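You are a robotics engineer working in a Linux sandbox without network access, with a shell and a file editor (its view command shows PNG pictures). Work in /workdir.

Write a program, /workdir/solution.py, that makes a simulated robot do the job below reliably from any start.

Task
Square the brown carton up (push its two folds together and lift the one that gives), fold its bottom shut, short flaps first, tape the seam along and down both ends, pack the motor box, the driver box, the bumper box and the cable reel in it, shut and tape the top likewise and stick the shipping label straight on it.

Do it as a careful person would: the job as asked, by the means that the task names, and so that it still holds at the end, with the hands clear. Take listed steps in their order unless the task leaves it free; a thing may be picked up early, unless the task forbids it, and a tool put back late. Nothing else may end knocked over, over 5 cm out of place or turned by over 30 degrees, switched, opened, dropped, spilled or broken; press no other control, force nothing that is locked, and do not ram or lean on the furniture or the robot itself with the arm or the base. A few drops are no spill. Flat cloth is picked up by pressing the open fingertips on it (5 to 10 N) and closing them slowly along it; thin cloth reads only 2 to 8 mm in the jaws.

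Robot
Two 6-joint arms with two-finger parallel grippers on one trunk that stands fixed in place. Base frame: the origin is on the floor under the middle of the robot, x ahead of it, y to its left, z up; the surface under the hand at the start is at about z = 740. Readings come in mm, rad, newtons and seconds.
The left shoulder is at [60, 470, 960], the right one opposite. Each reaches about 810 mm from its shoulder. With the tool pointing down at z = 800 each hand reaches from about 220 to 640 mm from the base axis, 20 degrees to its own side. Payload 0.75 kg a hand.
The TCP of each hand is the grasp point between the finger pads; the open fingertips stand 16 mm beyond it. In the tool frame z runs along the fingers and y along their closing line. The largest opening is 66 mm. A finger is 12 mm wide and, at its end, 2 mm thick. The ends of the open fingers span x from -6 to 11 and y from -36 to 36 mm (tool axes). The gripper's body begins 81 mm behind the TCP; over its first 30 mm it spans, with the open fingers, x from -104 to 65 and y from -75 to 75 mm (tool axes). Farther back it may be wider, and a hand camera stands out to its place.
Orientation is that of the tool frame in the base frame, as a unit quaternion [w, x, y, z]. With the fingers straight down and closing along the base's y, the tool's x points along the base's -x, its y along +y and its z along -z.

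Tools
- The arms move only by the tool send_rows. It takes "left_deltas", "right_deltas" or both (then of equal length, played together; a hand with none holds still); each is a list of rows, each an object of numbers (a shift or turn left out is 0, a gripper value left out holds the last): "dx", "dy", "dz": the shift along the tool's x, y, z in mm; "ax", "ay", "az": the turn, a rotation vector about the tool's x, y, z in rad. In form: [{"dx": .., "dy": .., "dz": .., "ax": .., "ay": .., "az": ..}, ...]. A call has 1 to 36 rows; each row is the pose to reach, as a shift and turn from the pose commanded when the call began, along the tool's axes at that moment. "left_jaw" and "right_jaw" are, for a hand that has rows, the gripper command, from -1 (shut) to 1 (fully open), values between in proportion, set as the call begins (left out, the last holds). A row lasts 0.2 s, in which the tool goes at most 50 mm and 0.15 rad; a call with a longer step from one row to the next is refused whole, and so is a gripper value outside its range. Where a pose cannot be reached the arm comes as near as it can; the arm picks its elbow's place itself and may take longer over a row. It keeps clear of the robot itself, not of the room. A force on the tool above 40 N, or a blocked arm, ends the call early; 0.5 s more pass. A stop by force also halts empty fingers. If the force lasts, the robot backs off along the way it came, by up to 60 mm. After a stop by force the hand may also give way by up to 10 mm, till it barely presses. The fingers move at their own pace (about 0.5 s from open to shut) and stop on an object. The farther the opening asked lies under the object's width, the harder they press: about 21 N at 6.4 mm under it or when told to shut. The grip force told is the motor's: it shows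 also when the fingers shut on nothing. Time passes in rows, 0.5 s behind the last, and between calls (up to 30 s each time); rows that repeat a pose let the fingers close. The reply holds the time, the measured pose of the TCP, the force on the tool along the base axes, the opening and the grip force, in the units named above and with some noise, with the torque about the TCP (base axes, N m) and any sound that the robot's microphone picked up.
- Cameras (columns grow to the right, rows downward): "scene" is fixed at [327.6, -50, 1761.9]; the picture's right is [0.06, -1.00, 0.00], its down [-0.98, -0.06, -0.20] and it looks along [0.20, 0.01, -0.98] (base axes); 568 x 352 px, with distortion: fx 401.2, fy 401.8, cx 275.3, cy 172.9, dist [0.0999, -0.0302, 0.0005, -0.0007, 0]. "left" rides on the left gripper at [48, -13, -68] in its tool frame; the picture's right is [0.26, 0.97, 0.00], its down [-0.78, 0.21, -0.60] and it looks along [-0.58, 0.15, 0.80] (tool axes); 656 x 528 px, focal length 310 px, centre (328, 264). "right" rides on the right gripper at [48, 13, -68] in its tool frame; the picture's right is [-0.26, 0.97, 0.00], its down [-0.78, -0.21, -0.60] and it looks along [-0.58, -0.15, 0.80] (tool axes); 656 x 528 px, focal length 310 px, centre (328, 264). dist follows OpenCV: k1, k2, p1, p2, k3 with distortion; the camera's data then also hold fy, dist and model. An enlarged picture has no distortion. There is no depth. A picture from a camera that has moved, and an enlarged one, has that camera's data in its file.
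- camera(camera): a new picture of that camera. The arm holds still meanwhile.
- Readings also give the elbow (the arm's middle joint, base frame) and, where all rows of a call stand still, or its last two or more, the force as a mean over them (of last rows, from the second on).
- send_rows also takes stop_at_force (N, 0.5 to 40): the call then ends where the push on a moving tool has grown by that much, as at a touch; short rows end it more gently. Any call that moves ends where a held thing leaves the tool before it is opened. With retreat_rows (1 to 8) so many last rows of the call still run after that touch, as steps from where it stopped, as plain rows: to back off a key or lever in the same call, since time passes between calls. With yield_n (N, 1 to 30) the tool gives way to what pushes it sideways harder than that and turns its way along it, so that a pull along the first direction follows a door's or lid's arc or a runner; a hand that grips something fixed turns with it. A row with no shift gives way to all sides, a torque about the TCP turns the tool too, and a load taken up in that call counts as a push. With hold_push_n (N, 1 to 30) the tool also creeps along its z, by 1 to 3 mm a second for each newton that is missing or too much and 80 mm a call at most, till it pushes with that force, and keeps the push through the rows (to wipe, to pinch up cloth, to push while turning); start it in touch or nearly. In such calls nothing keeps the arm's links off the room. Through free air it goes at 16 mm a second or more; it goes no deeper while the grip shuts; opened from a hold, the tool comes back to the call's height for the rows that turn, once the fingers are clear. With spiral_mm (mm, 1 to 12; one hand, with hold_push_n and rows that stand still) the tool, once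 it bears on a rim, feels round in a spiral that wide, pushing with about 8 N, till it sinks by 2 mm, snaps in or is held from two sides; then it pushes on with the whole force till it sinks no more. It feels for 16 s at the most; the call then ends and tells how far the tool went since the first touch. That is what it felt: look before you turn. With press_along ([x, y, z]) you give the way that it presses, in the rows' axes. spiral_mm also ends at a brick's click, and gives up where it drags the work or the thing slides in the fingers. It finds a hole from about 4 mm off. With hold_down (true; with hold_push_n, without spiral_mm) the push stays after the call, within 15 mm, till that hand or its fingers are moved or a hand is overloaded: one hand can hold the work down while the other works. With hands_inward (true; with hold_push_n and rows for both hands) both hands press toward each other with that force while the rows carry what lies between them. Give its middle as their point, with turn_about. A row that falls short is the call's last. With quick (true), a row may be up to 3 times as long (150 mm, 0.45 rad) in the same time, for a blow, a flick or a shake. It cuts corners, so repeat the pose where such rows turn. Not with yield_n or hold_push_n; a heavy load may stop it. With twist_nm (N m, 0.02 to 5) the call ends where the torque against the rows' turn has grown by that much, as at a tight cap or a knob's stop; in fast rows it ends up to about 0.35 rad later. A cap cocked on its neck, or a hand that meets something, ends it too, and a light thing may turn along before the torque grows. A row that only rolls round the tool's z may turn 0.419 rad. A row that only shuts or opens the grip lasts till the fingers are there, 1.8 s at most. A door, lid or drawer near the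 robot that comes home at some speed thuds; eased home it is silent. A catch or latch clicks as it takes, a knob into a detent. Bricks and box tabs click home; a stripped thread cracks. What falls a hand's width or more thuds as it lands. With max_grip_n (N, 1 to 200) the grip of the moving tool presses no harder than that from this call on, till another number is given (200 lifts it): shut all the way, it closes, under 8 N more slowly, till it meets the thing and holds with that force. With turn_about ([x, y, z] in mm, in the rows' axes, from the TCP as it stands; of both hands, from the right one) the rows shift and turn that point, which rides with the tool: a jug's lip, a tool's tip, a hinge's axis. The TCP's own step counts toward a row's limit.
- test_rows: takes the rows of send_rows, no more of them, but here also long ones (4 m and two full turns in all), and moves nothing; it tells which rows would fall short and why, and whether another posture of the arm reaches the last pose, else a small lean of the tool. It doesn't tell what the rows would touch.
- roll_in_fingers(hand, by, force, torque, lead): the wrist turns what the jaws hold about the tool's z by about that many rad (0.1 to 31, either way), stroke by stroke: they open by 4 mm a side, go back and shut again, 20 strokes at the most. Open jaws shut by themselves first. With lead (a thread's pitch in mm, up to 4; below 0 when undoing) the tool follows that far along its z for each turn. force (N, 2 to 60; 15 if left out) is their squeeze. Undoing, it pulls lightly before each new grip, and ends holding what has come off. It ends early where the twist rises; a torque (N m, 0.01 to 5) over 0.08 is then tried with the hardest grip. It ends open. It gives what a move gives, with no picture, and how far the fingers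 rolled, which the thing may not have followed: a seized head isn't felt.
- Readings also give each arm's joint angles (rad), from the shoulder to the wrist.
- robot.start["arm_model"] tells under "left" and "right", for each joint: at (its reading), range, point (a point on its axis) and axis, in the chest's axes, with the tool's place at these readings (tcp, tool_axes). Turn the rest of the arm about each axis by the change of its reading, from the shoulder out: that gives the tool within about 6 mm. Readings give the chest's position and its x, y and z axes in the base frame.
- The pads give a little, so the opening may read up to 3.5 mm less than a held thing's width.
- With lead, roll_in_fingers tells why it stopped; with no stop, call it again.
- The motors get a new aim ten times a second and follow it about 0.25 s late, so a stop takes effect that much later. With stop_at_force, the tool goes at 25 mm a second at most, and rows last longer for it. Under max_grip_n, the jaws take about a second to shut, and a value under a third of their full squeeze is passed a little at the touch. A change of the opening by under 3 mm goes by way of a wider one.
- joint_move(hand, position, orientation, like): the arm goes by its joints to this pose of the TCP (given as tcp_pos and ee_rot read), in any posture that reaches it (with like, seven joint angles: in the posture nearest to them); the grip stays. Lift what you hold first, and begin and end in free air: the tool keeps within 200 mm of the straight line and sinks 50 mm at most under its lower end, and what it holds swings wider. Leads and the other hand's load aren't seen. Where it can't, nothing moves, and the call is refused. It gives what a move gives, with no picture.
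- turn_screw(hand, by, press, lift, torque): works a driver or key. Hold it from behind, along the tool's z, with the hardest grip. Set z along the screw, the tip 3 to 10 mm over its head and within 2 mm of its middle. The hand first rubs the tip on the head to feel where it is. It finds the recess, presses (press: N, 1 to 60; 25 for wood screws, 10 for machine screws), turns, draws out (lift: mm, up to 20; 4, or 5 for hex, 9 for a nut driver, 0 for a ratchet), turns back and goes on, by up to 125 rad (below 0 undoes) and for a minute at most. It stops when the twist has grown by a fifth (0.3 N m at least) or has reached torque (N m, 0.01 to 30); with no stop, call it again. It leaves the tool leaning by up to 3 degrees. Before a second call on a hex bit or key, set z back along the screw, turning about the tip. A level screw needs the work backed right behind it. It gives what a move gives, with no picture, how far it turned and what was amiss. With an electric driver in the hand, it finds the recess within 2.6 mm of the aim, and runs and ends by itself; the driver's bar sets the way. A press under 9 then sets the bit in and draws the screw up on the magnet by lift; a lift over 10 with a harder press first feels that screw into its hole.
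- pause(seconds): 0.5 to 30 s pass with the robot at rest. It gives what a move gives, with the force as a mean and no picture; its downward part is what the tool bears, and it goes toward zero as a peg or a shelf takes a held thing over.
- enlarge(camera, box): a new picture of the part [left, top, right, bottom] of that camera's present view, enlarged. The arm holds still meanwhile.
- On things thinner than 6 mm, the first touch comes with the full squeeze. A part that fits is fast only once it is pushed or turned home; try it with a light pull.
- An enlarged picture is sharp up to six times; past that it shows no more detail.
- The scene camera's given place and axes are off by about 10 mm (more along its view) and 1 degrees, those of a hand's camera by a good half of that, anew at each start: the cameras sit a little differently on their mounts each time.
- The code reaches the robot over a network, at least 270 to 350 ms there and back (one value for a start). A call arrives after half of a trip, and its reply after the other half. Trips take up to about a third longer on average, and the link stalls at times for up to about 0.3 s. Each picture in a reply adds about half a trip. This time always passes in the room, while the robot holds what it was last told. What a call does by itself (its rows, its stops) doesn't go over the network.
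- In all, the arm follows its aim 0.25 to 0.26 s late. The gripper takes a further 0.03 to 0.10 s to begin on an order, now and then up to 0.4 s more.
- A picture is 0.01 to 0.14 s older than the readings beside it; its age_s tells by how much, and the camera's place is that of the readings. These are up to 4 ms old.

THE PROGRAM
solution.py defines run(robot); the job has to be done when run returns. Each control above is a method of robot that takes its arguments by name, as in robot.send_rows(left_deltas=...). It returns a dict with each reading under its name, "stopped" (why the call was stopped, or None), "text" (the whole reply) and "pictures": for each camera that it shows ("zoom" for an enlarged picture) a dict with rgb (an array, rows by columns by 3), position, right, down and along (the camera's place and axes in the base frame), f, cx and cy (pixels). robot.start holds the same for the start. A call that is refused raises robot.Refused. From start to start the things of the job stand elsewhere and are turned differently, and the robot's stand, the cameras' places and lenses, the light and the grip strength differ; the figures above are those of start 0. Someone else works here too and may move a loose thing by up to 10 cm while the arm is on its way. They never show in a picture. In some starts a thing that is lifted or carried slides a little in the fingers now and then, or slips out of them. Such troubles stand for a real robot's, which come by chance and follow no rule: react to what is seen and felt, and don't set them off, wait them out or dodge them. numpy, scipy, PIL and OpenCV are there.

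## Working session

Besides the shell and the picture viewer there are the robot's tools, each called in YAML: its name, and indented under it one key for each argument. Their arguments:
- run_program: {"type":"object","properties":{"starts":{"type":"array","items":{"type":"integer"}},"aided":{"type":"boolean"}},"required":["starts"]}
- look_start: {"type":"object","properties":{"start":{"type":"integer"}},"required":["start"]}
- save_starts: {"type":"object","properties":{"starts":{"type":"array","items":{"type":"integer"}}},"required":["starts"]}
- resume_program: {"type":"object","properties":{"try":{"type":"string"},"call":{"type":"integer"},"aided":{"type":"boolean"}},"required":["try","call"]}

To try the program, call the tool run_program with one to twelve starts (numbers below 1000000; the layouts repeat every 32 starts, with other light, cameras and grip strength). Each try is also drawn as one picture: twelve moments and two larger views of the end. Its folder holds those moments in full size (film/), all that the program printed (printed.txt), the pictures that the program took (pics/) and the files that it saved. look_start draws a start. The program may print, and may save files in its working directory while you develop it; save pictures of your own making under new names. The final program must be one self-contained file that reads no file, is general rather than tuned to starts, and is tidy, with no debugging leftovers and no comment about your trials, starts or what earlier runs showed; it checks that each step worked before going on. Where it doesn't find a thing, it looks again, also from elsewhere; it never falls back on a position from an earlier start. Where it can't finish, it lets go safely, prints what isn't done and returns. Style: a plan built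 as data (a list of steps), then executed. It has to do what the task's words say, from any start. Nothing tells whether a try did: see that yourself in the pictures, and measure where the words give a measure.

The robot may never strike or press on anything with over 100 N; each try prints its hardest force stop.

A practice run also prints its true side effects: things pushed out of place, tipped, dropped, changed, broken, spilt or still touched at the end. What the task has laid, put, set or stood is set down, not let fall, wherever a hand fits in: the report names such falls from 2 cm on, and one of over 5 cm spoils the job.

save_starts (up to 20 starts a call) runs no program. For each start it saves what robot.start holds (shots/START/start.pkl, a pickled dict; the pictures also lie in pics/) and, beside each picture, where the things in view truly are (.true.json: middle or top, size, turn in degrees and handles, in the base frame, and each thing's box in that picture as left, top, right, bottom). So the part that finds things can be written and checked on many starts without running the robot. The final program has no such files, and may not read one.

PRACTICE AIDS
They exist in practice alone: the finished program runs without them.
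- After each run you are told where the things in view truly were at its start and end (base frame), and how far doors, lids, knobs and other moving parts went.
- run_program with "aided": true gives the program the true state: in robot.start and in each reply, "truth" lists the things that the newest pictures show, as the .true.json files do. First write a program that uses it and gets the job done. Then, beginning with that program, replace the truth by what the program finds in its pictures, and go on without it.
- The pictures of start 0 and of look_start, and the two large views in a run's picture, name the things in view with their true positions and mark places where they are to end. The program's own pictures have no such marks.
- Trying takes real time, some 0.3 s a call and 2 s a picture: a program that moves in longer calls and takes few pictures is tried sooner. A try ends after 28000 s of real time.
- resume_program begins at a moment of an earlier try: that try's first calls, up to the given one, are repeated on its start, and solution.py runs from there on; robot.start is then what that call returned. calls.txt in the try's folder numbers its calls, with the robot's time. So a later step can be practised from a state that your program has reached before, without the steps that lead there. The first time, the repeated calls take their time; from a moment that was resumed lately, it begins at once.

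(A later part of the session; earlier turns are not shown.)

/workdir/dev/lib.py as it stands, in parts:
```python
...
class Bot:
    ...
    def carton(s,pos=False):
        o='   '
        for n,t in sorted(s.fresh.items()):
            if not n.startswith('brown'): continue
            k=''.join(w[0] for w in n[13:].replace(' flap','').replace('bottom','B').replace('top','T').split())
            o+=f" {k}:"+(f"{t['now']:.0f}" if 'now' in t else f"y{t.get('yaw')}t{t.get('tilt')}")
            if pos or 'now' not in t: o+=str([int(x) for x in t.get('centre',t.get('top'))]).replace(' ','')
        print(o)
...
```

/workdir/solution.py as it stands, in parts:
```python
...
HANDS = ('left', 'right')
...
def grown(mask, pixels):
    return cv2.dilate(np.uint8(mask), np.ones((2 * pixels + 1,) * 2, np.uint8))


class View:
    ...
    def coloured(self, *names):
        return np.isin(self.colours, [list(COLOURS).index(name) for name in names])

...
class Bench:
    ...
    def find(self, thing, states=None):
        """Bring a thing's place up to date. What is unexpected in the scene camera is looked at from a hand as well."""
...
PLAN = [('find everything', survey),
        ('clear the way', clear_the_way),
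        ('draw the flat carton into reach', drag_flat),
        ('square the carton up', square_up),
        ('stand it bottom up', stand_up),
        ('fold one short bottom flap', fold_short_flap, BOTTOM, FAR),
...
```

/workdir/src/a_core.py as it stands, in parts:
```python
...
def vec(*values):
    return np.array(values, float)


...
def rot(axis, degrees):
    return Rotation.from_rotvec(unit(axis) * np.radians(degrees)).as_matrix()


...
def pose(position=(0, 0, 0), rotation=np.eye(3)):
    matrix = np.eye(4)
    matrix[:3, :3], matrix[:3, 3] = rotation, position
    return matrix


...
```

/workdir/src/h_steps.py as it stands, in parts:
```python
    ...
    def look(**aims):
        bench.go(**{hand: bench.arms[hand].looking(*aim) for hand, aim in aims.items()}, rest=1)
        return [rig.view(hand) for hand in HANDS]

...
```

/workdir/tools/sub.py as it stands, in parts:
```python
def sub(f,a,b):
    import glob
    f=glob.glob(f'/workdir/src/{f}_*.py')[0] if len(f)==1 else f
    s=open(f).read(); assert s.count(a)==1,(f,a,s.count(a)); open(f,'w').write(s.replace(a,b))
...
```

```bash
cd /workdir
sed -n 30,200p src/a_core.py; cat src/b_shapes.py src/d_sight.py; cat src/[a-y]_*.py > /tmp/s.py; python3 -m pyflakes /tmp/s.py; awk 'length>128{print FILENAME": "FNR": "length}' src/*.py
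```

```text
    return np.cos(np.radians(degrees))


def heading(v):
    return np.degrees(np.arctan2(v[1], v[0]))


def wrap(degrees, period=360):
    return (degrees + period / 2) % period - period / 2


def rot(axis, degrees):
    return Rotation.from_rotvec(unit(axis) * np.radians(degrees)).as_matrix()


def frame(z, x=None, y=None):
    """Rotation with this z axis, and with its x or y axis as near as can be to the one given."""
    z = unit(z)
    x = np.cross(y, z) if x is None else x - z * np.dot(x, z)
    return np.column_stack([unit(x), np.cross(z, unit(x)), z])


def pose(position=(0, 0, 0), rotation=np.eye(3)):
    matrix = np.eye(4)
    matrix[:3, :3], matrix[:3, 3] = rotation, position
    return matrix


def flat_pose(x, y, z, yaw):
    return pose((x, y, z), rot(Z, yaw))


def small_pose(six):
    return pose(six[:3], Rotation.from_rotvec(six[3:]).as_matrix())


def apply(matrix, points):
    return np.asarray(points, float) @ matrix[:3, :3].T + matrix[:3, 3]


def raised(matrix, height):
    return pose(height * Z) @ matrix


def backed(matrix, distance):
    return matrix @ pose(-distance * Z)


def between(a, b, t):
    turn = Rotation.from_matrix(a[:3, :3].T @ b[:3, :3]).as_rotvec()
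    return pose((1 - t) * a[:3, 3] + t * b[:3, 3], a[:3, :3] @ Rotation.from_rotvec(t * turn).as_matrix())


def gap(a, b):
    """Distance and angle between two poses."""
    cosine = (np.trace(a[:3, :3].T @ b[:3, :3]) - 1) / 2
    return norm(a[:3, 3] - b[:3, 3]), np.degrees(np.arccos(np.clip(cosine, -1, 1)))


def near(a, b, distance, angle):
    return np.all(np.less(gap(a, b), (distance, angle)))


def rx(q):
    c, s = np.cos(q), np.sin(q)
    return np.array([[1, 0, 0], [0, c, -s], [0, s, c]])


def ry(q):
    c, s = np.cos(q), np.sin(q)
    return np.array([[c, 0, s], [0, 1, 0], [-s, 0, c]])


def rz(q):
    c, s = np.cos(q), np.sin(q)
    return np.array([[c, -s, 0], [s, c, 0], [0, 0, 1]])


class Trouble(Exception):
    """A step did not go as it should."""


def expect(condition, complaint):
    if not condition:
        raise Trouble(complaint)


# ---------------------------------------------------------------- the shapes of things

Solid = namedtuple('Solid', 'place half sides')  # a prism: a block with 4 sides, a drum with more
TABLE = 740.0


def block(x, y, z, place=np.eye(4)):
    low, high = np.array([x, y, z], float).T
    return Solid(place @ pose((low + high) / 2), np.abs(high - low) / 2, 4)


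def drum(x, y, radius, z):
    return block((x - radius, x + radius), (y - radius, y + radius), z)._replace(sides=32)


def moved(place, solids):
    return [solid._replace(place=place @ solid.place) for solid in solids]


@lru_cache
def unit_prism(sides):
    """Corners, face normals and edges (two corners and two faces each, the upright ones last)."""
    k = np.arange(sides)
    after, angles = (k + 1) % sides, 360 * k / sides
    ring = np.column_stack([cos(angles - 180 / sides), sin(angles - 180 / sides), 0 * k]) / cos(180 / sides)
    normals = np.vstack([np.column_stack([cos(angles), sin(angles), 0 * k]), -Z, Z])
    edges = np.hstack([[k, after, k, 0 * k + sides], [k + sides, after + sides, k, 0 * k + sides + 1],
                       [after, after + sides, k, after]])
    return np.vstack([ring - Z, ring + Z]), normals, edges


def corners(solid):
    return apply(solid.place, unit_prism(solid.sides)[0] * solid.half)


def cloud(solids, spacing=25):
    """Points that fill these solids."""
    points = []
    for solid in solids:
        lattice = np.stack(np.meshgrid(*(np.linspace(-1, 1, 2 + int(2 * half / spacing)) for half in solid.half)), -1)
        lattice = lattice.reshape(-1, 3)
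        if solid.sides > 4:
            lattice[:, :2] /= np.maximum(1, norm(lattice[:, :2], axis=1, keepdims=True))
        points.append(apply(solid.place, lattice * solid.half))
    return np.vstack(points)


def within(solid, points):
    return (points - solid.place[:3, 3]) @ solid.place[:3, :3]


def clearance(points, solids):
    """The least distance from these points to these solids; below 0 where one is inside."""
    least = np.inf
    for solid in solids:
        local = within(solid, points)
        out = np.abs(local) - solid.half
        if solid.sides > 4:
            out = np.column_stack([np.hypot(local[:, 0], local[:, 1]) - solid.half[0], out[:, 2]])
        least = min(least, np.min(norm(np.maximum(out, 0), axis=1) + np.minimum(out.max(1), 0)))
    return least


def carton_shape(walls, *flaps):
    """x runs to the short wall that lies uppermost in the flat carton, y to the long one that does, z to the top.

    walls is 0 when flat and 90 when square; the flaps (bottom, then top; each at +x, +y, -x, -y) are shut at 90.
    """
    across, outward = vec(-cos(walls), sin(walls), 0), vec(sin(walls), cos(walls), 0)
    solids = []
    for side, (middle, out) in enumerate([(110 * X, outward), (75 * across, Y), (-110 * X, -outward), (-75 * across, -Y)]):
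        wall = pose(middle + 2 * out, np.column_stack([out, vec(-out[1], out[0], 0), Z]))
        length, height = (110, 48) if side % 2 else (75, 44)
        solids.append(block((-2, 2), (-length, length), (-height, height), wall))
        for end, angle in zip((-1, 1), flaps[side::4]):
            hinge = wall @ pose(end * height * Z, ry(-end * np.radians(angle)))
            solids.append(block((-2, 2), (3 - length, length - 3), (0, end * 76), hinge))
    return solids


def lying(walls):
    """The carton's place when it lies on a long wall: from the table under that wall's middle, with its top along x."""
    return pose((0, -75 * cos(walls), 4 + 75 * sin(walls)), np.column_stack([Y, Z, X]))


ROLLER = vec(104, -60.5, 2)


def gun_shape():
    """From the middle of the roll, x runs toward the nose and z along the roll's axis."""
    return [drum(0, 0, 53.7, (-22, 26)), drum(0, 0, 36.7, (0, 26.4)), block((-188.5, -59.5), (-36.5, -16), (-13, 14)),
            drum(*ROLLER[:2], 12, (-24, 28))]


def box_shape(length, width, height):
    return [block((-length / 2, length / 2), (-width / 2, width / 2), (-height / 2, height / 2))]


def reel_shape(length, width, height):
    top = height / 2
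    return [drum(0, 0, width / 2, (top - 1.5, top)), drum(0, 0, width / 2, (-top, 1.5 - top)),
            drum(0, 0, length / 2 - 5, (1.5 - top, top - 1.5))]


def label_shape():
    """x runs along the label, away from the end that stands over the feeder's edge."""
    return box_shape(114, 76, 0.2)


def feeder_shape():
    """With the label on it, and in the label's frame."""
    return label_shape() + [block((-24, 84), (-59, 59), (-75.5, -1.5))]


def leaflet_shape(length):
    """From the middle of its foot, it leans back along x."""
    return [block((0, length), (-205, 205), (-2, 0), pose(6 * Z, rot(Y, -60)))]


def resting(height, roll=0, pitch=0, form=()):
    """One way that a thing can lie: its place, from the table under it, and its form."""
    return pose(height * Z, rot(Y, -pitch) @ rot(X, roll)), vec(*form)


def box_rests(length, width, height):
    return [resting(height / 2, form=(length, width, height)), resting(width / 2, form=(length, height, width))]


GUN_RESTS = [resting(29), resting(59.3, 90, 7), resting(53.7, -90, 21), resting(27, 180)]
REEL_RESTS = [resting(17, form=(54, 54, 34)), resting(27, 90, form=(54, 54, 34))]


class Thing:
    """Something on the table: its colours, its shape, the ways it can lie (the usual one first) and how it was last seen."""

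    def __init__(self, name, colours, shape, rests, yaws=range(-90, 90, 10)):
        self.name, self.colours, self.shape, self.rests, self.yaws = name, colours.split(), shape, rests, yaws
        self.place, self.form = pose((500, 0, TABLE)) @ rests[0][0], rests[0][1]
        self.astray = False  # it was dropped or missed, and may lie any way

    @property
    def middle(self):
        return self.place[:3, 3]

    @property
    def under(self):
        return flat_pose(*self.middle[:2], TABLE, heading(self.place[:, 0]))

    def solids(self):
        return moved(self.place, self.shape(*self.form))

    def states(self):
        """The places and forms that it may have, but for shifts on the table and its yaws."""
        if not self.astray:
            return [(self.place, self.form)]
        return [(self.under @ flat_pose(0, 0, 0, turn) @ place, form) for turn in (0, 120, 240) for place, form in self.rests]


# ---------------------------------------------------------------- pictures

# Logarithms of red over green, blue over green and brightness, less those of the table.
COLOURS = dict(table=(0, 0, -0.1), shade=(0.035, -0.05, -0.7), brown=(0.12, -0.11, -0.55), white=(-0.08, 0.19, 0.1),
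               pink=(0.24, 0.28, -0.3), blue=(-0.55, 0.7, -0.7), red=(0.9, 0.08, -1.1), orange=(0.36, -0.55, -0.6),
               green=(-0.7, 0, -0.7), dark=(-0.1, 0.22, -1.5))


def sample(image, pixels, outside=None):
    """The image's values at a table of pixels."""
    border = dict(borderMode=cv2.BORDER_REPLICATE) if outside is None else dict(borderValue=(outside,) * 3)
    return cv2.remap(np.float32(image), np.float32(np.clip(pixels, -9, 9999)), None, cv2.INTER_LINEAR, **border)


def painted(shape, point_sets):
    """A mask of the convex hulls of these sets of pixels."""
    mask = np.zeros(shape, np.uint8)
    for points in point_sets:
        cv2.fillConvexPoly(mask, cv2.convexHull(np.int32(np.clip(points, -3e4, 3e4) * 8)), 1, shift=3)
    return mask


def grown(mask, pixels):
    return cv2.dilate(np.uint8(mask), np.ones((2 * pixels + 1,) * 2, np.uint8))


class View:
    """A picture, the lens and place of the camera that took it, and how the arms stood."""

    def __init__(self, camera, picture, q, widths):
        self.camera, self.q, self.widths = camera, q, widths
        self.place = self.told = pose(picture['position'], frame(vec(*picture['along']), x=vec(*picture['right'])))
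        self.focal = vec(picture['f'], picture.get('fy') or picture['f'])
        self.centre = vec(picture['cx'], picture['cy']) - 0.5
        self.dist = None if picture.get('dist') is None else vec(*picture['dist'])
        red, green, blue = cv2.split(np.log(cv2.GaussianBlur(np.float32(picture['rgb']), (0, 0), 0.8) + 4))
        self.tones, self.shape = np.dstack([red - green, blue - green, green]), green.shape
        self.shades = np.sqrt(cv2.GaussianBlur(np.float32(picture['rgb']), (0, 0), 0.7) / 128)
        self.colours = self.dim = self.hidden = None

    def distort(self, plain):
        if self.dist is None:
            return plain
        k1, k2, p1, p2, k3 = self.dist
        x, y = plain[..., 0], plain[..., 1]
        r = np.minimum(x * x + y * y, 2)
        gain = 1 + r * (k1 + r * (k2 + r * k3))
        return np.stack([x * gain + 2 * p1 * x * y + p2 * (r + 2 * x * x),
                         y * gain + 2 * p2 * x * y + p1 * (r + 2 * y * y)], -1)

    def pixels(self, points):
        local = (points - self.place[:3, 3]) @ self.place[:3, :3]
        return self.centre + self.focal * self.distort(local[..., :2] / np.maximum(local[..., 2:], 1.0))

    def shows(self, pixels):
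        return np.all((pixels > 3) & (pixels < vec(*self.shape[::-1]) - 4), 1)

    def tones_at(self, points):
        tones = sample(self.tones, self.pixels(points)[None], np.nan)[0]
        return tones[np.isfinite(tones[:, 0])]

    def sort_colours(self, table):
        """Name each pixel's colour. The exposure changes, so the table's brightness is brought up to date."""
        bare = norm(self.tones[..., :2] - table[:2], axis=2) < 0.04
        if bare.mean() > 0.03:
            table[2] = np.percentile(self.tones[bare, 2], 65)
        self.dim = self.tones[..., 2] < table[2] - 0.9
        weighed = np.float32((self.tones - table) * (1, 0.8, 0.15))
        self.colours = np.argmin([np.square(weighed - np.float32(vec(*colour) * (1, 0.8, 0.15))).sum(2)
                                  for colour in COLOURS.values()], 0)

    def coloured(self, *names):
        return np.isin(self.colours, [list(COLOURS).index(name) for name in names])

    def mask_out(self, parts):
        ahead = [part for part in parts if np.median((part - self.place[:3, 3]) @ self.place[:3, 2]) > 20]
        body = painted(self.shape, map(self.pixels, ahead))
        black = np.uint8(self.coloured('dark') | (self.camera in HANDS) & self.dim & ~self.coloured('red', 'blue')) & grown(body, 30)
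        black = cv2.morphologyEx(black, cv2.MORPH_OPEN, np.ones((5, 5), np.uint8)) | 1 - grown(1 - body, 10)
        self.hidden = grown(cv2.morphologyEx(black, cv2.MORPH_CLOSE, np.ones((9, 9), np.uint8)), 3)

    def on_level(self, points, z):
        """Where the lines of sight through these points meet a level plane."""
        eye = self.place[:3, 3]
        return eye + (points - eye) * ((z - eye[2]) / np.minimum(points[..., 2:] - eye[2], -1))


def grid(low, high, step, z):
    x, y = np.meshgrid(np.arange(low[0], high[0], step), np.arange(low[1], high[1], step))
    return np.dstack([x, y, 0 * x + z])


def spot(view, thing, radius, yaws, others=(), table=(-np.inf, np.inf)):
    """Put the thing where, within a radius and turned by one of the yaws, its outline best covers its colours.

    Returns how well it does, up to 1. What is covered, in shade or beyond the table counts for little.
    """
    z, solids = thing.middle[2], thing.solids()
    size = max(norm(view.on_level(corners(solid), z) - thing.middle, axis=1).max() for solid in solids)
    step = max(1.5, size / 50)
    half, rim = int(1.2 * size / step) + 8, 4
    reach = half + int(radius / step)
    points = grid(thing.middle - reach * step, thing.middle + (reach + 0.5) * step, step, z)
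    taken = painted(view.shape, [view.pixels(corners(solid)) for solid in others])
    own = np.where(view.hidden | grown(taken, 2) | view.coloured('shade'), 0.3, view.coloured(*thing.colours))
    own, best = sample(own, view.pixels(points), 0.3), (-1, thing.place)
    ground = view.on_level(points, TABLE)[..., :2]
    own[np.any((ground < table[0]) | (ground > table[1]), 2)] *= 1 if 'red' in thing.colours else 0.3
    for yaw in yaws:
        turn = flat_pose(*thing.middle, yaw) @ pose(-thing.middle)
        inside = painted((2 * half + 1,) * 2, [(view.on_level(corners(solid), z) - thing.middle)[:, :2] / step + half
                                               for solid in moved(turn, solids)])
        around = grown(inside, rim) - inside
        scores = cv2.matchTemplate(own, np.float32(inside / inside.sum() - around / around.sum()), cv2.TM_CCORR)
        _, score, _, (column, row) = cv2.minMaxLoc(scores)
        if score > best[0]:
            best = score, pose(points[row + half, column + half] - thing.middle) @ turn @ thing.place
    thing.place = best[1]
    return best[0]


def outline(view, solids, others, spacing=7):
    """Points on the edges in view: the solid that each belongs to, its place in it, and the edge's normal in the picture."""
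    eye, rows = view.place[:3, 3], []
    for index, solid in enumerate(solids):
        ends, normals, (a, b, one, other) = unit_prism(solid.sides)
        facing = normals @ (within(solid, eye) / solid.half) > 1
        smooth = (solid.sides > 4) & (other < solid.sides)
        shown = np.where(smooth, facing[one] ^ facing[other], facing[one] | facing[other])
        a, b = ends[a[shown]] * solid.half, ends[b[shown]] * solid.half
        first, last = (ray / norm(ray, axis=1, keepdims=True) for ray in (a - within(solid, eye), b - within(solid, eye)))
        run = np.cumsum(np.append(0, norm(first - last, axis=1) * view.focal[0]))
        edge, share = np.divmod(np.interp(np.arange(spacing / 2, run[-1], spacing), run, np.arange(len(run))), 1)
        a, b = a[np.int32(edge)], b[np.int32(edge)]
        local = a + (b - a) * share[:, None]
        rows.append(np.column_stack([0 * edge + index, local / solid.half, apply(solid.place, local),
                                     apply(solid.place, local + (b - a) / 100)]))
    rows = np.vstack(rows)
    index, points = np.int32(rows[:, 0]), rows[:, 4:7]
    pixels = view.pixels(points)
    along = view.pixels(rows[:, 7:]) - pixels
    keep = view.shows(pixels)
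    keep[keep] = view.hidden[tuple(np.int32(pixels[keep].T[::-1]))] == 0
    for number, solid in enumerate([*solids, *others]):
        normals = unit_prism(solid.sides)[1] / (solid.half + 0.3)
        start = within(solid, points) @ normals.T
        slope = normals @ within(solid, eye) - start + 1e-12
        crossing = (1 - start) / slope
        keep &= (index == number) | (np.where(slope < 0, crossing, 0).max(1, initial=0)
                                     > np.where(slope > 0, crossing, 1).min(1, initial=1))
    return index[keep], rows[keep, 1:4], along[keep, ::-1] * (1, -1) / norm(along[keep], axis=1, keepdims=True)


class Edges:
    """The edges that a picture shows within reach of those of a thing: of its colours, or of any kind."""

    def __init__(self, view, thing, reach, by_colour, others):
        solids = thing.solids()
        self.view, self.thing = view, thing
        self.index, self.local, self.normals = outline(view, solids, others)
        self.pixels = view.pixels(self.points(solids))
        self.offsets = self.weights = np.zeros((0, 2 * reach + 1))
        if not len(self.index):
            return
        steps = np.arange(-reach - 4, reach + 5)
        lines = self.pixels[:, None] + self.normals[:, None] * steps[:, None]
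        strip = [lines + self.normals[:, None, ::-1] * (k, -k) for k in (-2.5, -1.2, 0, 1.2, 2.5)]
        if by_colour:
            inside = sample(painted(view.shape, [view.pixels(corners(solid)) for solid in solids]), lines)
            own = cv2.GaussianBlur(np.float32(view.coloured(*thing.colours)), (0, 0), 1.5)
            profile = np.mean([sample(own, line) for line in strip], 0)
            strength = (profile[:, 6:] - profile[:, :-6]) * np.round(inside[:, [reach + 6]] - inside[:, [reach + 2]])
            faint, clear = 0.4, 0.8
        else:
            profile = np.mean([sample(view.shades, line) for line in strip], 0)
            change = profile[:, 4:-2] - profile[:, 2:-4]
            strength = norm(2.5 * change - 1.5 * change.mean(2, keepdims=True), axis=2)
            faint, clear = 0.025, 0.08
        before, here, after = strength[:, :-2], strength[:, 1:-1], strength[:, 2:]
        peak = (here > before) & (here >= after) & (sample(view.hidden, lines[:, 4:-4], 1) == 0)
        self.offsets = steps[4:-4] + peak * (after - before) / np.maximum(4 * here - 2 * before - 2 * after, 1e-6)
        self.weights = peak * np.clip((here - faint) / (clear - faint), 0, 1)

    def points(self, solids):
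        places = np.array([solid.place * [*solid.half, 1] for solid in solids])[self.index]
        return np.einsum('nij,nj->ni', places[:, :3, :3], self.local) + places[:, :3, 3]

    def shifts(self, solids):
        return np.sum((self.view.pixels(self.points(solids)) - self.pixels) * self.normals, 1)


COARSE, FINE = ((14, True), (6, False), (3, False)), ((8, False), (4, False))
NEAR_BY = ((14, False), (6, False), (3, False))


def adjust(sightings, change, spread, rounds, others=(), first=None):
    """Find the numbers, likely to lie within spread, with which change() brings the things' edges onto the pictures'.

    Returns the share of the edge points of each sighting (view, thing) that the picture bears out.
    """
    things = list(dict.fromkeys(thing for _, thing in sightings))
    axes = np.diag(spread)[np.asarray(spread) > 0]
    value = np.zeros(len(axes)) if first is None else first / spread

    def shifts(trial):
        change(trial @ axes)
        solids = {thing: thing.solids() for thing in things}
        return np.concatenate([edges.shifts(solids[edges.thing]) for edges in found])

    for reach, by_colour in rounds:
        found = [Edges(view, thing, reach, by_colour,
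                       [*others, *(solid for other in things if other is not thing for solid in other.solids())])
                 for view, thing in sightings]
        offsets, weights = np.vstack([edges.offsets for edges in found]), np.vstack([edges.weights for edges in found])
        slopes = np.column_stack([shifts(value + 1e-4 * axis) * 1e4 for axis in np.eye(len(axes))])
        step = np.zeros(len(axes))
        for blur in np.geomspace(0.6 * reach, max(0.7, reach / 8), 12):
            pull = weights * np.exp(-0.5 * ((offsets - (slopes @ step)[:, None]) / blur) ** 2)
            total = pull.sum(1) + 1e-9
            weighed = slopes.T * (total / (total + 0.2) / (2 + blur ** 2))
            step = np.linalg.solve(weighed @ slopes + np.eye(len(axes)), weighed @ ((pull * offsets).sum(1) / total) - value)
        value += step
        misses = np.abs(offsets - shifts(value)[:, None])
    borne = np.any((weights > 0.2) & (misses < 1.3), 1)
    return [part.sum() / max(len(part), 12) for part in np.split(borne, np.cumsum([len(e.index) for e in found])[:-1])]


def refine(thing, views, spread=(10, 10, 0, 0, 0, 0.1), form_spread=0, rounds=COARSE, others=()):
    """Fit a thing's place (shifts in mm, turns in rad) and form to these pictures."""
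    place, form = thing.place, thing.form

    def change(numbers):
        thing.place = pose(place[:3, 3]) @ small_pose(numbers[:6]) @ pose(rotation=place[:3, :3])
        thing.form = form + numbers[6:]

    return np.mean(adjust([(view, thing) for view in views], change, [*spread, *(0 * form + form_spread)], rounds, others))


def calibrate(rig, sightings, rounds):
    """Fit the errors of the joints' zeros and of the cameras' places, together with the places of the things seen."""
    places = {thing: thing.place for _, thing in sightings}
    views = list(dict.fromkeys(view for view, _ in sightings))

    def change(numbers):
        rig.set_errors(numbers[:36])
        for (thing, place), (x, y, yaw) in zip(places.items(), numbers[36:].reshape(-1, 3)):
            thing.place = flat_pose(*(place[:3, 3] + (x, y, 0)), yaw) @ pose(rotation=place[:3, :3])
        for view, play in zip(views, numbers[-6 * len(views):].reshape(-1, 6)):
            view.place = rig.camera_place(view) @ small_pose(play * (view.camera in HANDS))

    arm = [0.015, 0.005, 0.005, 0.04, 0.04, 0.06, 5, 5, 3, 5, 5, 5, 0.01, 0.01, 0.01]
    spread = arm * 2 + [10, 10, 15, 0.017, 0.017, 0.017] + [40, 40, 5] * len(places) + ([0.4] * 3 + [0.002] * 3) * len(views)
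    return adjust(sightings, change, spread, rounds, first=np.pad(rig.errors, (0, len(spread) - 36)))


src/c_arm.py: 46: 129
src/d_sight.py: 78: 133
src/e_rig.py: 64: 130
src/f_bench.py: 85: 130
src/f_bench.py: 147: 130
src/g_poses.py: 162: 130
src/h_steps.py: 52: 131
src/h_steps.py: 284: 131
src/h_steps.py: 493: 130
src/h_steps.py: 522: 130
python3.13: No module named pyflakes
```

```bash
cd /workdir && wc -l src/*.py && head -40 src/a_core.py && awk 'length>128 {print FILENAME":"FNR": "length}' src/[a-y]_*.py
```

```text
   116 src/a_core.py
   158 src/b_shapes.py
   168 src/c_arm.py
   255 src/d_sight.py
   146 src/e_rig.py
   203 src/f_bench.py
   228 src/g_poses.py
   671 src/h_steps.py
    70 src/i_plan.py
  2015 total
import itertools
import re
from collections import Counter, namedtuple
from copy import copy
from functools import lru_cache, partial

import cv2
import numpy as np
from scipy.spatial.transform import Rotation

# ---------------------------------------------------------------- geometry (mm; angles in degrees unless named q)

X, Y, Z = np.eye(3)
inv, norm = np.linalg.inv, np.linalg.norm


def vec(*values):
    return np.array(values, float)


def unit(v):
    return np.asarray(v, float) / norm(v)


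def sin(degrees):
    return np.sin(np.radians(degrees))


def cos(degrees):
    return np.cos(np.radians(degrees))


def heading(v):
    return np.degrees(np.arctan2(v[1], v[0]))


def wrap(degrees, period=360):
    return (degrees + period / 2) % period - period / 2


src/c_arm.py:46: 129
src/d_sight.py:78: 133
src/e_rig.py:64: 130
src/f_bench.py:85: 130
src/f_bench.py:147: 130
src/g_poses.py:162: 130
src/h_steps.py:52: 131
src/h_steps.py:284: 131
src/h_steps.py:493: 130
src/h_steps.py:522: 130
```

```bash
cd /workdir && cat src/i_plan.py
```

```text
# ---------------------------------------------------------------- the plan

BOTTOM, TOP = NEAR, FAR = -1, 1
PLAN = [('find everything', survey),
        ('clear the way', clear_the_way),
        ('draw the flat carton into reach', drag_flat),
        ('square the carton up', square_up),
        ('stand it bottom up', stand_up),
        ('fold one short bottom flap', fold_short_flap, BOTTOM, FAR),
        ('fold the other short bottom flap', fold_short_flap, BOTTOM, NEAR),
        ('fold the long bottom flaps', fold_long_flaps, BOTTOM),
        ('tape the bottom', tape, BOTTOM),
        ('leave the tape gun in its place', tidy_gun),
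        ('turn the carton over', shift, 'pack', TOP),
        ('pack the motor box', pack, 'motor box', 40),
        ('pack the driver box', pack, 'driver box', -33),
        ('pack the bumper box', pack, 'bumper box', -34),
        ('pack the cable reel', pack, 'cable reel', 40),
        ('fold one short top flap', fold_short_flap, TOP, FAR),
        ('fold the other short top flap', fold_short_flap, TOP, NEAR),
        ('fold the long top flaps', fold_long_flaps, TOP),
        ('tape the top', tape, TOP),
        ('take the label', take_label),
        ('stick the label on', stick_label),
        ('take the hands away and look the carton over', look_over),
        ('leave the tape gun in its place again', tidy_gun)]
ATTEMPTS = 7


def withdraw(bench):
    """Take both hands off the work, and put what they hold back where it came from."""
    rig = bench.rig
    for hand, arm in bench.arms.items():
        arm.contact = np.zeros(3)
        if rig.lost(hand):
            arm.thing.place, arm.thing.astray = arm.goal @ inv(arm.grip), True
            arm.hold(None)
        if arm.thing is None:
            rig.jaws(**{hand: rig.width(hand) + 25}, max_grip_n=200)
    rig.move(**{hand: raised(backed(arm.goal, 20), 25) for hand, arm in bench.arms.items()}, speed=60, harmless=SHORT)
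    for hand, arm in bench.arms.items():
        if arm.thing is bench.gun:
            put_gun_back(bench)
        elif arm.thing in bench.goods.values():
            set_down(bench, hand, bench.homes[arm.thing.name])
        bench.park(hand)


def attempt(bench, name, step, *arguments):
    try:
        step(bench, *arguments)
        return True
    except (Trouble, bench.rig.robot.Refused) as trouble:
        print(f'Could not {name}: {trouble}')
        return False


def run(robot):
    bench = Bench(Rig(robot))
    for number, step in enumerate(PLAN):
        for _ in range(ATTEMPTS):
            if attempt(bench, *step):
                break
            attempt(bench, 'withdraw', withdraw) or attempt(bench, 'withdraw', withdraw)
        else:
            print('Not done: ' + '; '.join(name for name, *_ in PLAN[number:]))
            return
    print('Done.')
```

```bash
cd /workdir && for s in c_arm.py:46 d_sight.py:78 e_rig.py:64 f_bench.py:85 f_bench.py:147 g_poses.py:162 h_steps.py:52 h_steps.py:284 h_steps.py:493 h_steps.py:522; do f=${s%%:*}; n=${s##*:}; echo "--- $s"; sed -n "$((n-1)),$((n+1))p" src/$f; done
cat src/[a-y]_*.py > /tmp/all.py; python3 - <<'E'
import ast,collections
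src=open('/tmp/all.py').read(); t=ast.parse(src)
names=collections.Counter(n.id for n in ast.walk(t) if isinstance(n,ast.Name) and isinstance(n.ctx,ast.Load))
attrs=collections.Counter(n.attr for n in ast.walk(t) if isinstance(n,ast.Attribute) and isinstance(n.ctx,ast.Load))
for n in t.body:
    if isinstance(n,(ast.FunctionDef,ast.ClassDef)) and not names[n.name]: print('unused',n.name)
    if isinstance(n,ast.Assign):
        for x in ast.walk(n):
            if isinstance(x,ast.Name) and isinstance(x.ctx,ast.Store) and not names[x.id]: print('unused const',x.id)
    if isinstance(n,(ast.Import,ast.ImportFrom)):
        for a in n.names:
            if not names[(a.asname or a.name).split('.')[0]]: print('unused import',a.name)
    if isinstance(n,ast.ClassDef):
        for m in n.body:
            if isinstance(m,ast.FunctionDef) and not attrs[m.name] and not m.name.startswith('__'): print('unused method',n.name,m.name)
st=collections.Counter(n.attr for n in ast.walk(t) if isinstance(n,ast.Attribute) and isinstance(n.ctx,ast.Store))
for a in st:
    if not attrs[a]: print('attr only stored',a)
for f in ast.walk(t):
    if isinstance(f,ast.FunctionDef):
        ld={n.id for n in ast.walk(f) if isinstance(n,ast.Name) and isinstance(n.ctx,ast.Load)}
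        for n in ast.walk(f):
            if isinstance(n,ast.Name) and isinstance(n.ctx,ast.Store) and n.id not in ld and n.id!='_': print('unused local',f.name,n.id)
        for a in f.args.args+f.args.kwonlyargs:
            if a.arg not in ld and a.arg!='self': print('unused arg',f.name,a.arg)
E
```

```text
--- c_arm.py:46
        swing, radius = (120, 280) if self.side * scene_camera[1] > 480 else (30, 220)  # out of the scene camera's sight
        self.rest = pose(self.shoulder + radius * lean(self.side * swing, 90) + 120 * Z, attitude(spin=self.side * (swing - 30)))
        self.q_error, self.base_error = np.zeros(6), np.zeros(3)
--- d_sight.py:78
        body = painted(self.shape, map(self.pixels, ahead))
        black = np.uint8(self.coloured('dark') | (self.camera in HANDS) & self.dim & ~self.coloured('red', 'blue')) & grown(body, 30)
        black = cv2.morphologyEx(black, cv2.MORPH_OPEN, np.ones((5, 5), np.uint8)) | 1 - grown(1 - body, 10)
--- e_rig.py:64
    def move(self, speed=160, turn=32, rest=0, push=None, harmless='held thing', **options):
        """Take left= and right= through their poses in step, going on after harmless stops. push gives the forces to end with."""
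        paths = {hand: options.pop(hand) for hand in HANDS if hand in options}
--- f_bench.py:85
    def find_table(self, view):
        """Its near left corner gives its place: there it is bare, with the floor behind it. Returns bare points in its middle."""
        self.rig.table_tones['scene'] = brighter_half(view.tones_at(grid((330, -560), (720, 300), 8, TABLE).reshape(-1, 3)))
--- f_bench.py:147
            support = self.recognise(thing, view, radius, thing.yaws, states)
            if support > 0.5 and near(thing.place, place, 30, 12) and np.allclose(thing.form, form, atol=15) and not thing.astray:
                return
--- g_poses.py:162
    poses += [('right', spot @ target, OPEN) for target in (lifting(-275, 0), swinging(137))]
    poses += [('right', backed(pinching(spot @ lying(90)), back), 33) for back in (0, 50)] + listed(dragging(bench.arms, spot, 0))
    leaning = block((-120, 120), (0, 150), (-4, 0), pose((0, 110, 4), rot(X, 43)))
--- h_steps.py:52
        views.append(bench.last_view)
    views += look(left=(feeder.middle + (-200, 60, 180), feeder.middle - 60 * X), right=(gun.middle + (-90, -20, 230), gun.middle))
    gun.place = pose(gun.middle)  # its handle may have been out of the scene camera's sight
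--- h_steps.py:284
    carton = bench.carton
    bench.find(carton, [(carton.under @ pose({0: 50, 90: 79, 180: 124}[abs(roll)] * Z, rot(X, roll)), vec(walls, *carton.form[1:]))
                        for roll in rolls for walls in (88, 92)])
--- h_steps.py:493
def rolling(bench, top, x, z, pitch, y):
    """The hand with the roller at this point. The more the gun leans, reach allowing, the less a wall pries it in the fingers."""
    options = [top @ pose((x, y, z), rot(X, cant)) @ taping(0, 0, angle) @ bench.arms['right'].grip
--- h_steps.py:522
        trim = np.clip(trim + 0.6 * (aside - roller[1]), aside - 8, aside + 8)
        rise = np.clip(0.7 * (126 - roller[0]), 0, 12) * (along < -1)  # the more the far wall pries the gun, the lower its roller
    arm.contact = np.zeros(3)
unused arg needs_to_pack bench
```

```bash
cd /workdir && grep -n "needs_to_pack" -A6 src/g_poses.py | head -30; python3 - <<'E'
exec(open('tools/sub.py').read())
sub('d',"""        black = np.uint8(self.coloured('dark') | (self.camera in HANDS) & self.dim & ~self.coloured('red', 'blue')) & grown(body, 30)
""","""        black = self.coloured('dark') | (self.camera in HANDS) & self.dim & ~self.coloured('red', 'blue')
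        black = np.uint8(black) & grown(body, 30)
""")
sub('h',"""    views += look(left=(feeder.middle + (-200, 60, 180), feeder.middle - 60 * X), right=(gun.middle + (-90, -20, 230), gun.middle))
""","""    views += look(left=(feeder.middle + (-200, 60, 180), feeder.middle - 60 * X),
                  right=(gun.middle + (-90, -20, 230), gun.middle))
""")
sub('h',"""    bench.find(carton, [(carton.under @ pose({0: 50, 90: 79, 180: 124}[abs(roll)] * Z, rot(X, roll)), vec(walls, *carton.form[1:]))
                        for roll in rolls for walls in (88, 92)])
""","""    places = [carton.under @ pose({0: 50, 90: 79, 180: 124}[abs(roll)] * Z, rot(X, roll)) for roll in rolls]
    bench.find(carton, [(place, vec(walls, *carton.form[1:])) for place in places for walls in (88, 92)])
""")
s=open('src/a_core.py').read()
open('src/a_core.py','w').write('''"""Make up a carton, pack it, tape it shut and label it.

Things are found by fitting models of their shapes to the pictures. PLAN, at the end, lists the steps. Each step checks its own
result and raises Trouble if that is wrong; the hands then withdraw and the step is tried again.
"""
'''+s)
E
sed -n 280,290p src/h_steps.py; cat src/[a-y]_*.py > solution.py; python3 -c "import ast;ast.parse(open('solution.py').read())"; mkdir -p dev/bak/src090; cp src/*.py dev/bak/src090/; grep -n "truth\|open(\|pickle\|imwrite\|\.save" solution.py
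```

```text
189:def needs_to_pack(bench, spot):
190-    needs, top = needs_to_turn(spot, (-67, 150, 15), (24, 86, 15)), top_frame(standing(spot, 1))
191-    needs.poses.extend(('left', top @ slot(y, 30, up) @ pose(20 * Z, attitude(0, PACKING_TILT)), 56)
192-                       for y in (-35, 40) for up in (30, 175))
193-    return needs
194-
195-
--
197:            pack=(needs_to_pack, (390, -20, -60)))  # what each kind of work needs, and where the arms do it best
198-
199-
200-def hand_points(bench, needs):
201-    return np.vstack([bench.arms[hand].swept([target], width) for hand, target, width in needs.poses])
202-
203-


def find_square(bench, *rolls):
    """Find the squared carton. It may stand top up (0) or bottom up (180), or lie on a long wall (90, -90)."""
    carton = bench.carton
    places = [carton.under @ pose({0: 50, 90: 79, 180: 124}[abs(roll)] * Z, rot(X, roll)) for roll in rolls]
    bench.find(carton, [(place, vec(walls, *carton.form[1:])) for place in places for walls in (88, 92)])


def stands(bench, end, work):
    return near(top_frame(bench.carton.place), top_frame(standing(bench.spots[work], end)), 20, 7)
407:        """How far these poses keep the hand from the platform, both in truth and as the robot reckons them."""
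```

```bash
cd /workdir && sed -i 's/both in truth and as the robot reckons them/both as they are and as the robot reckons them/' src/c_arm.py && cat src/[a-y]_*.py > solution.py && cp src/*.py dev/bak/src090/ && python3 -c "import solution; print(len(solution.PLAN))"
```

```text
23
```

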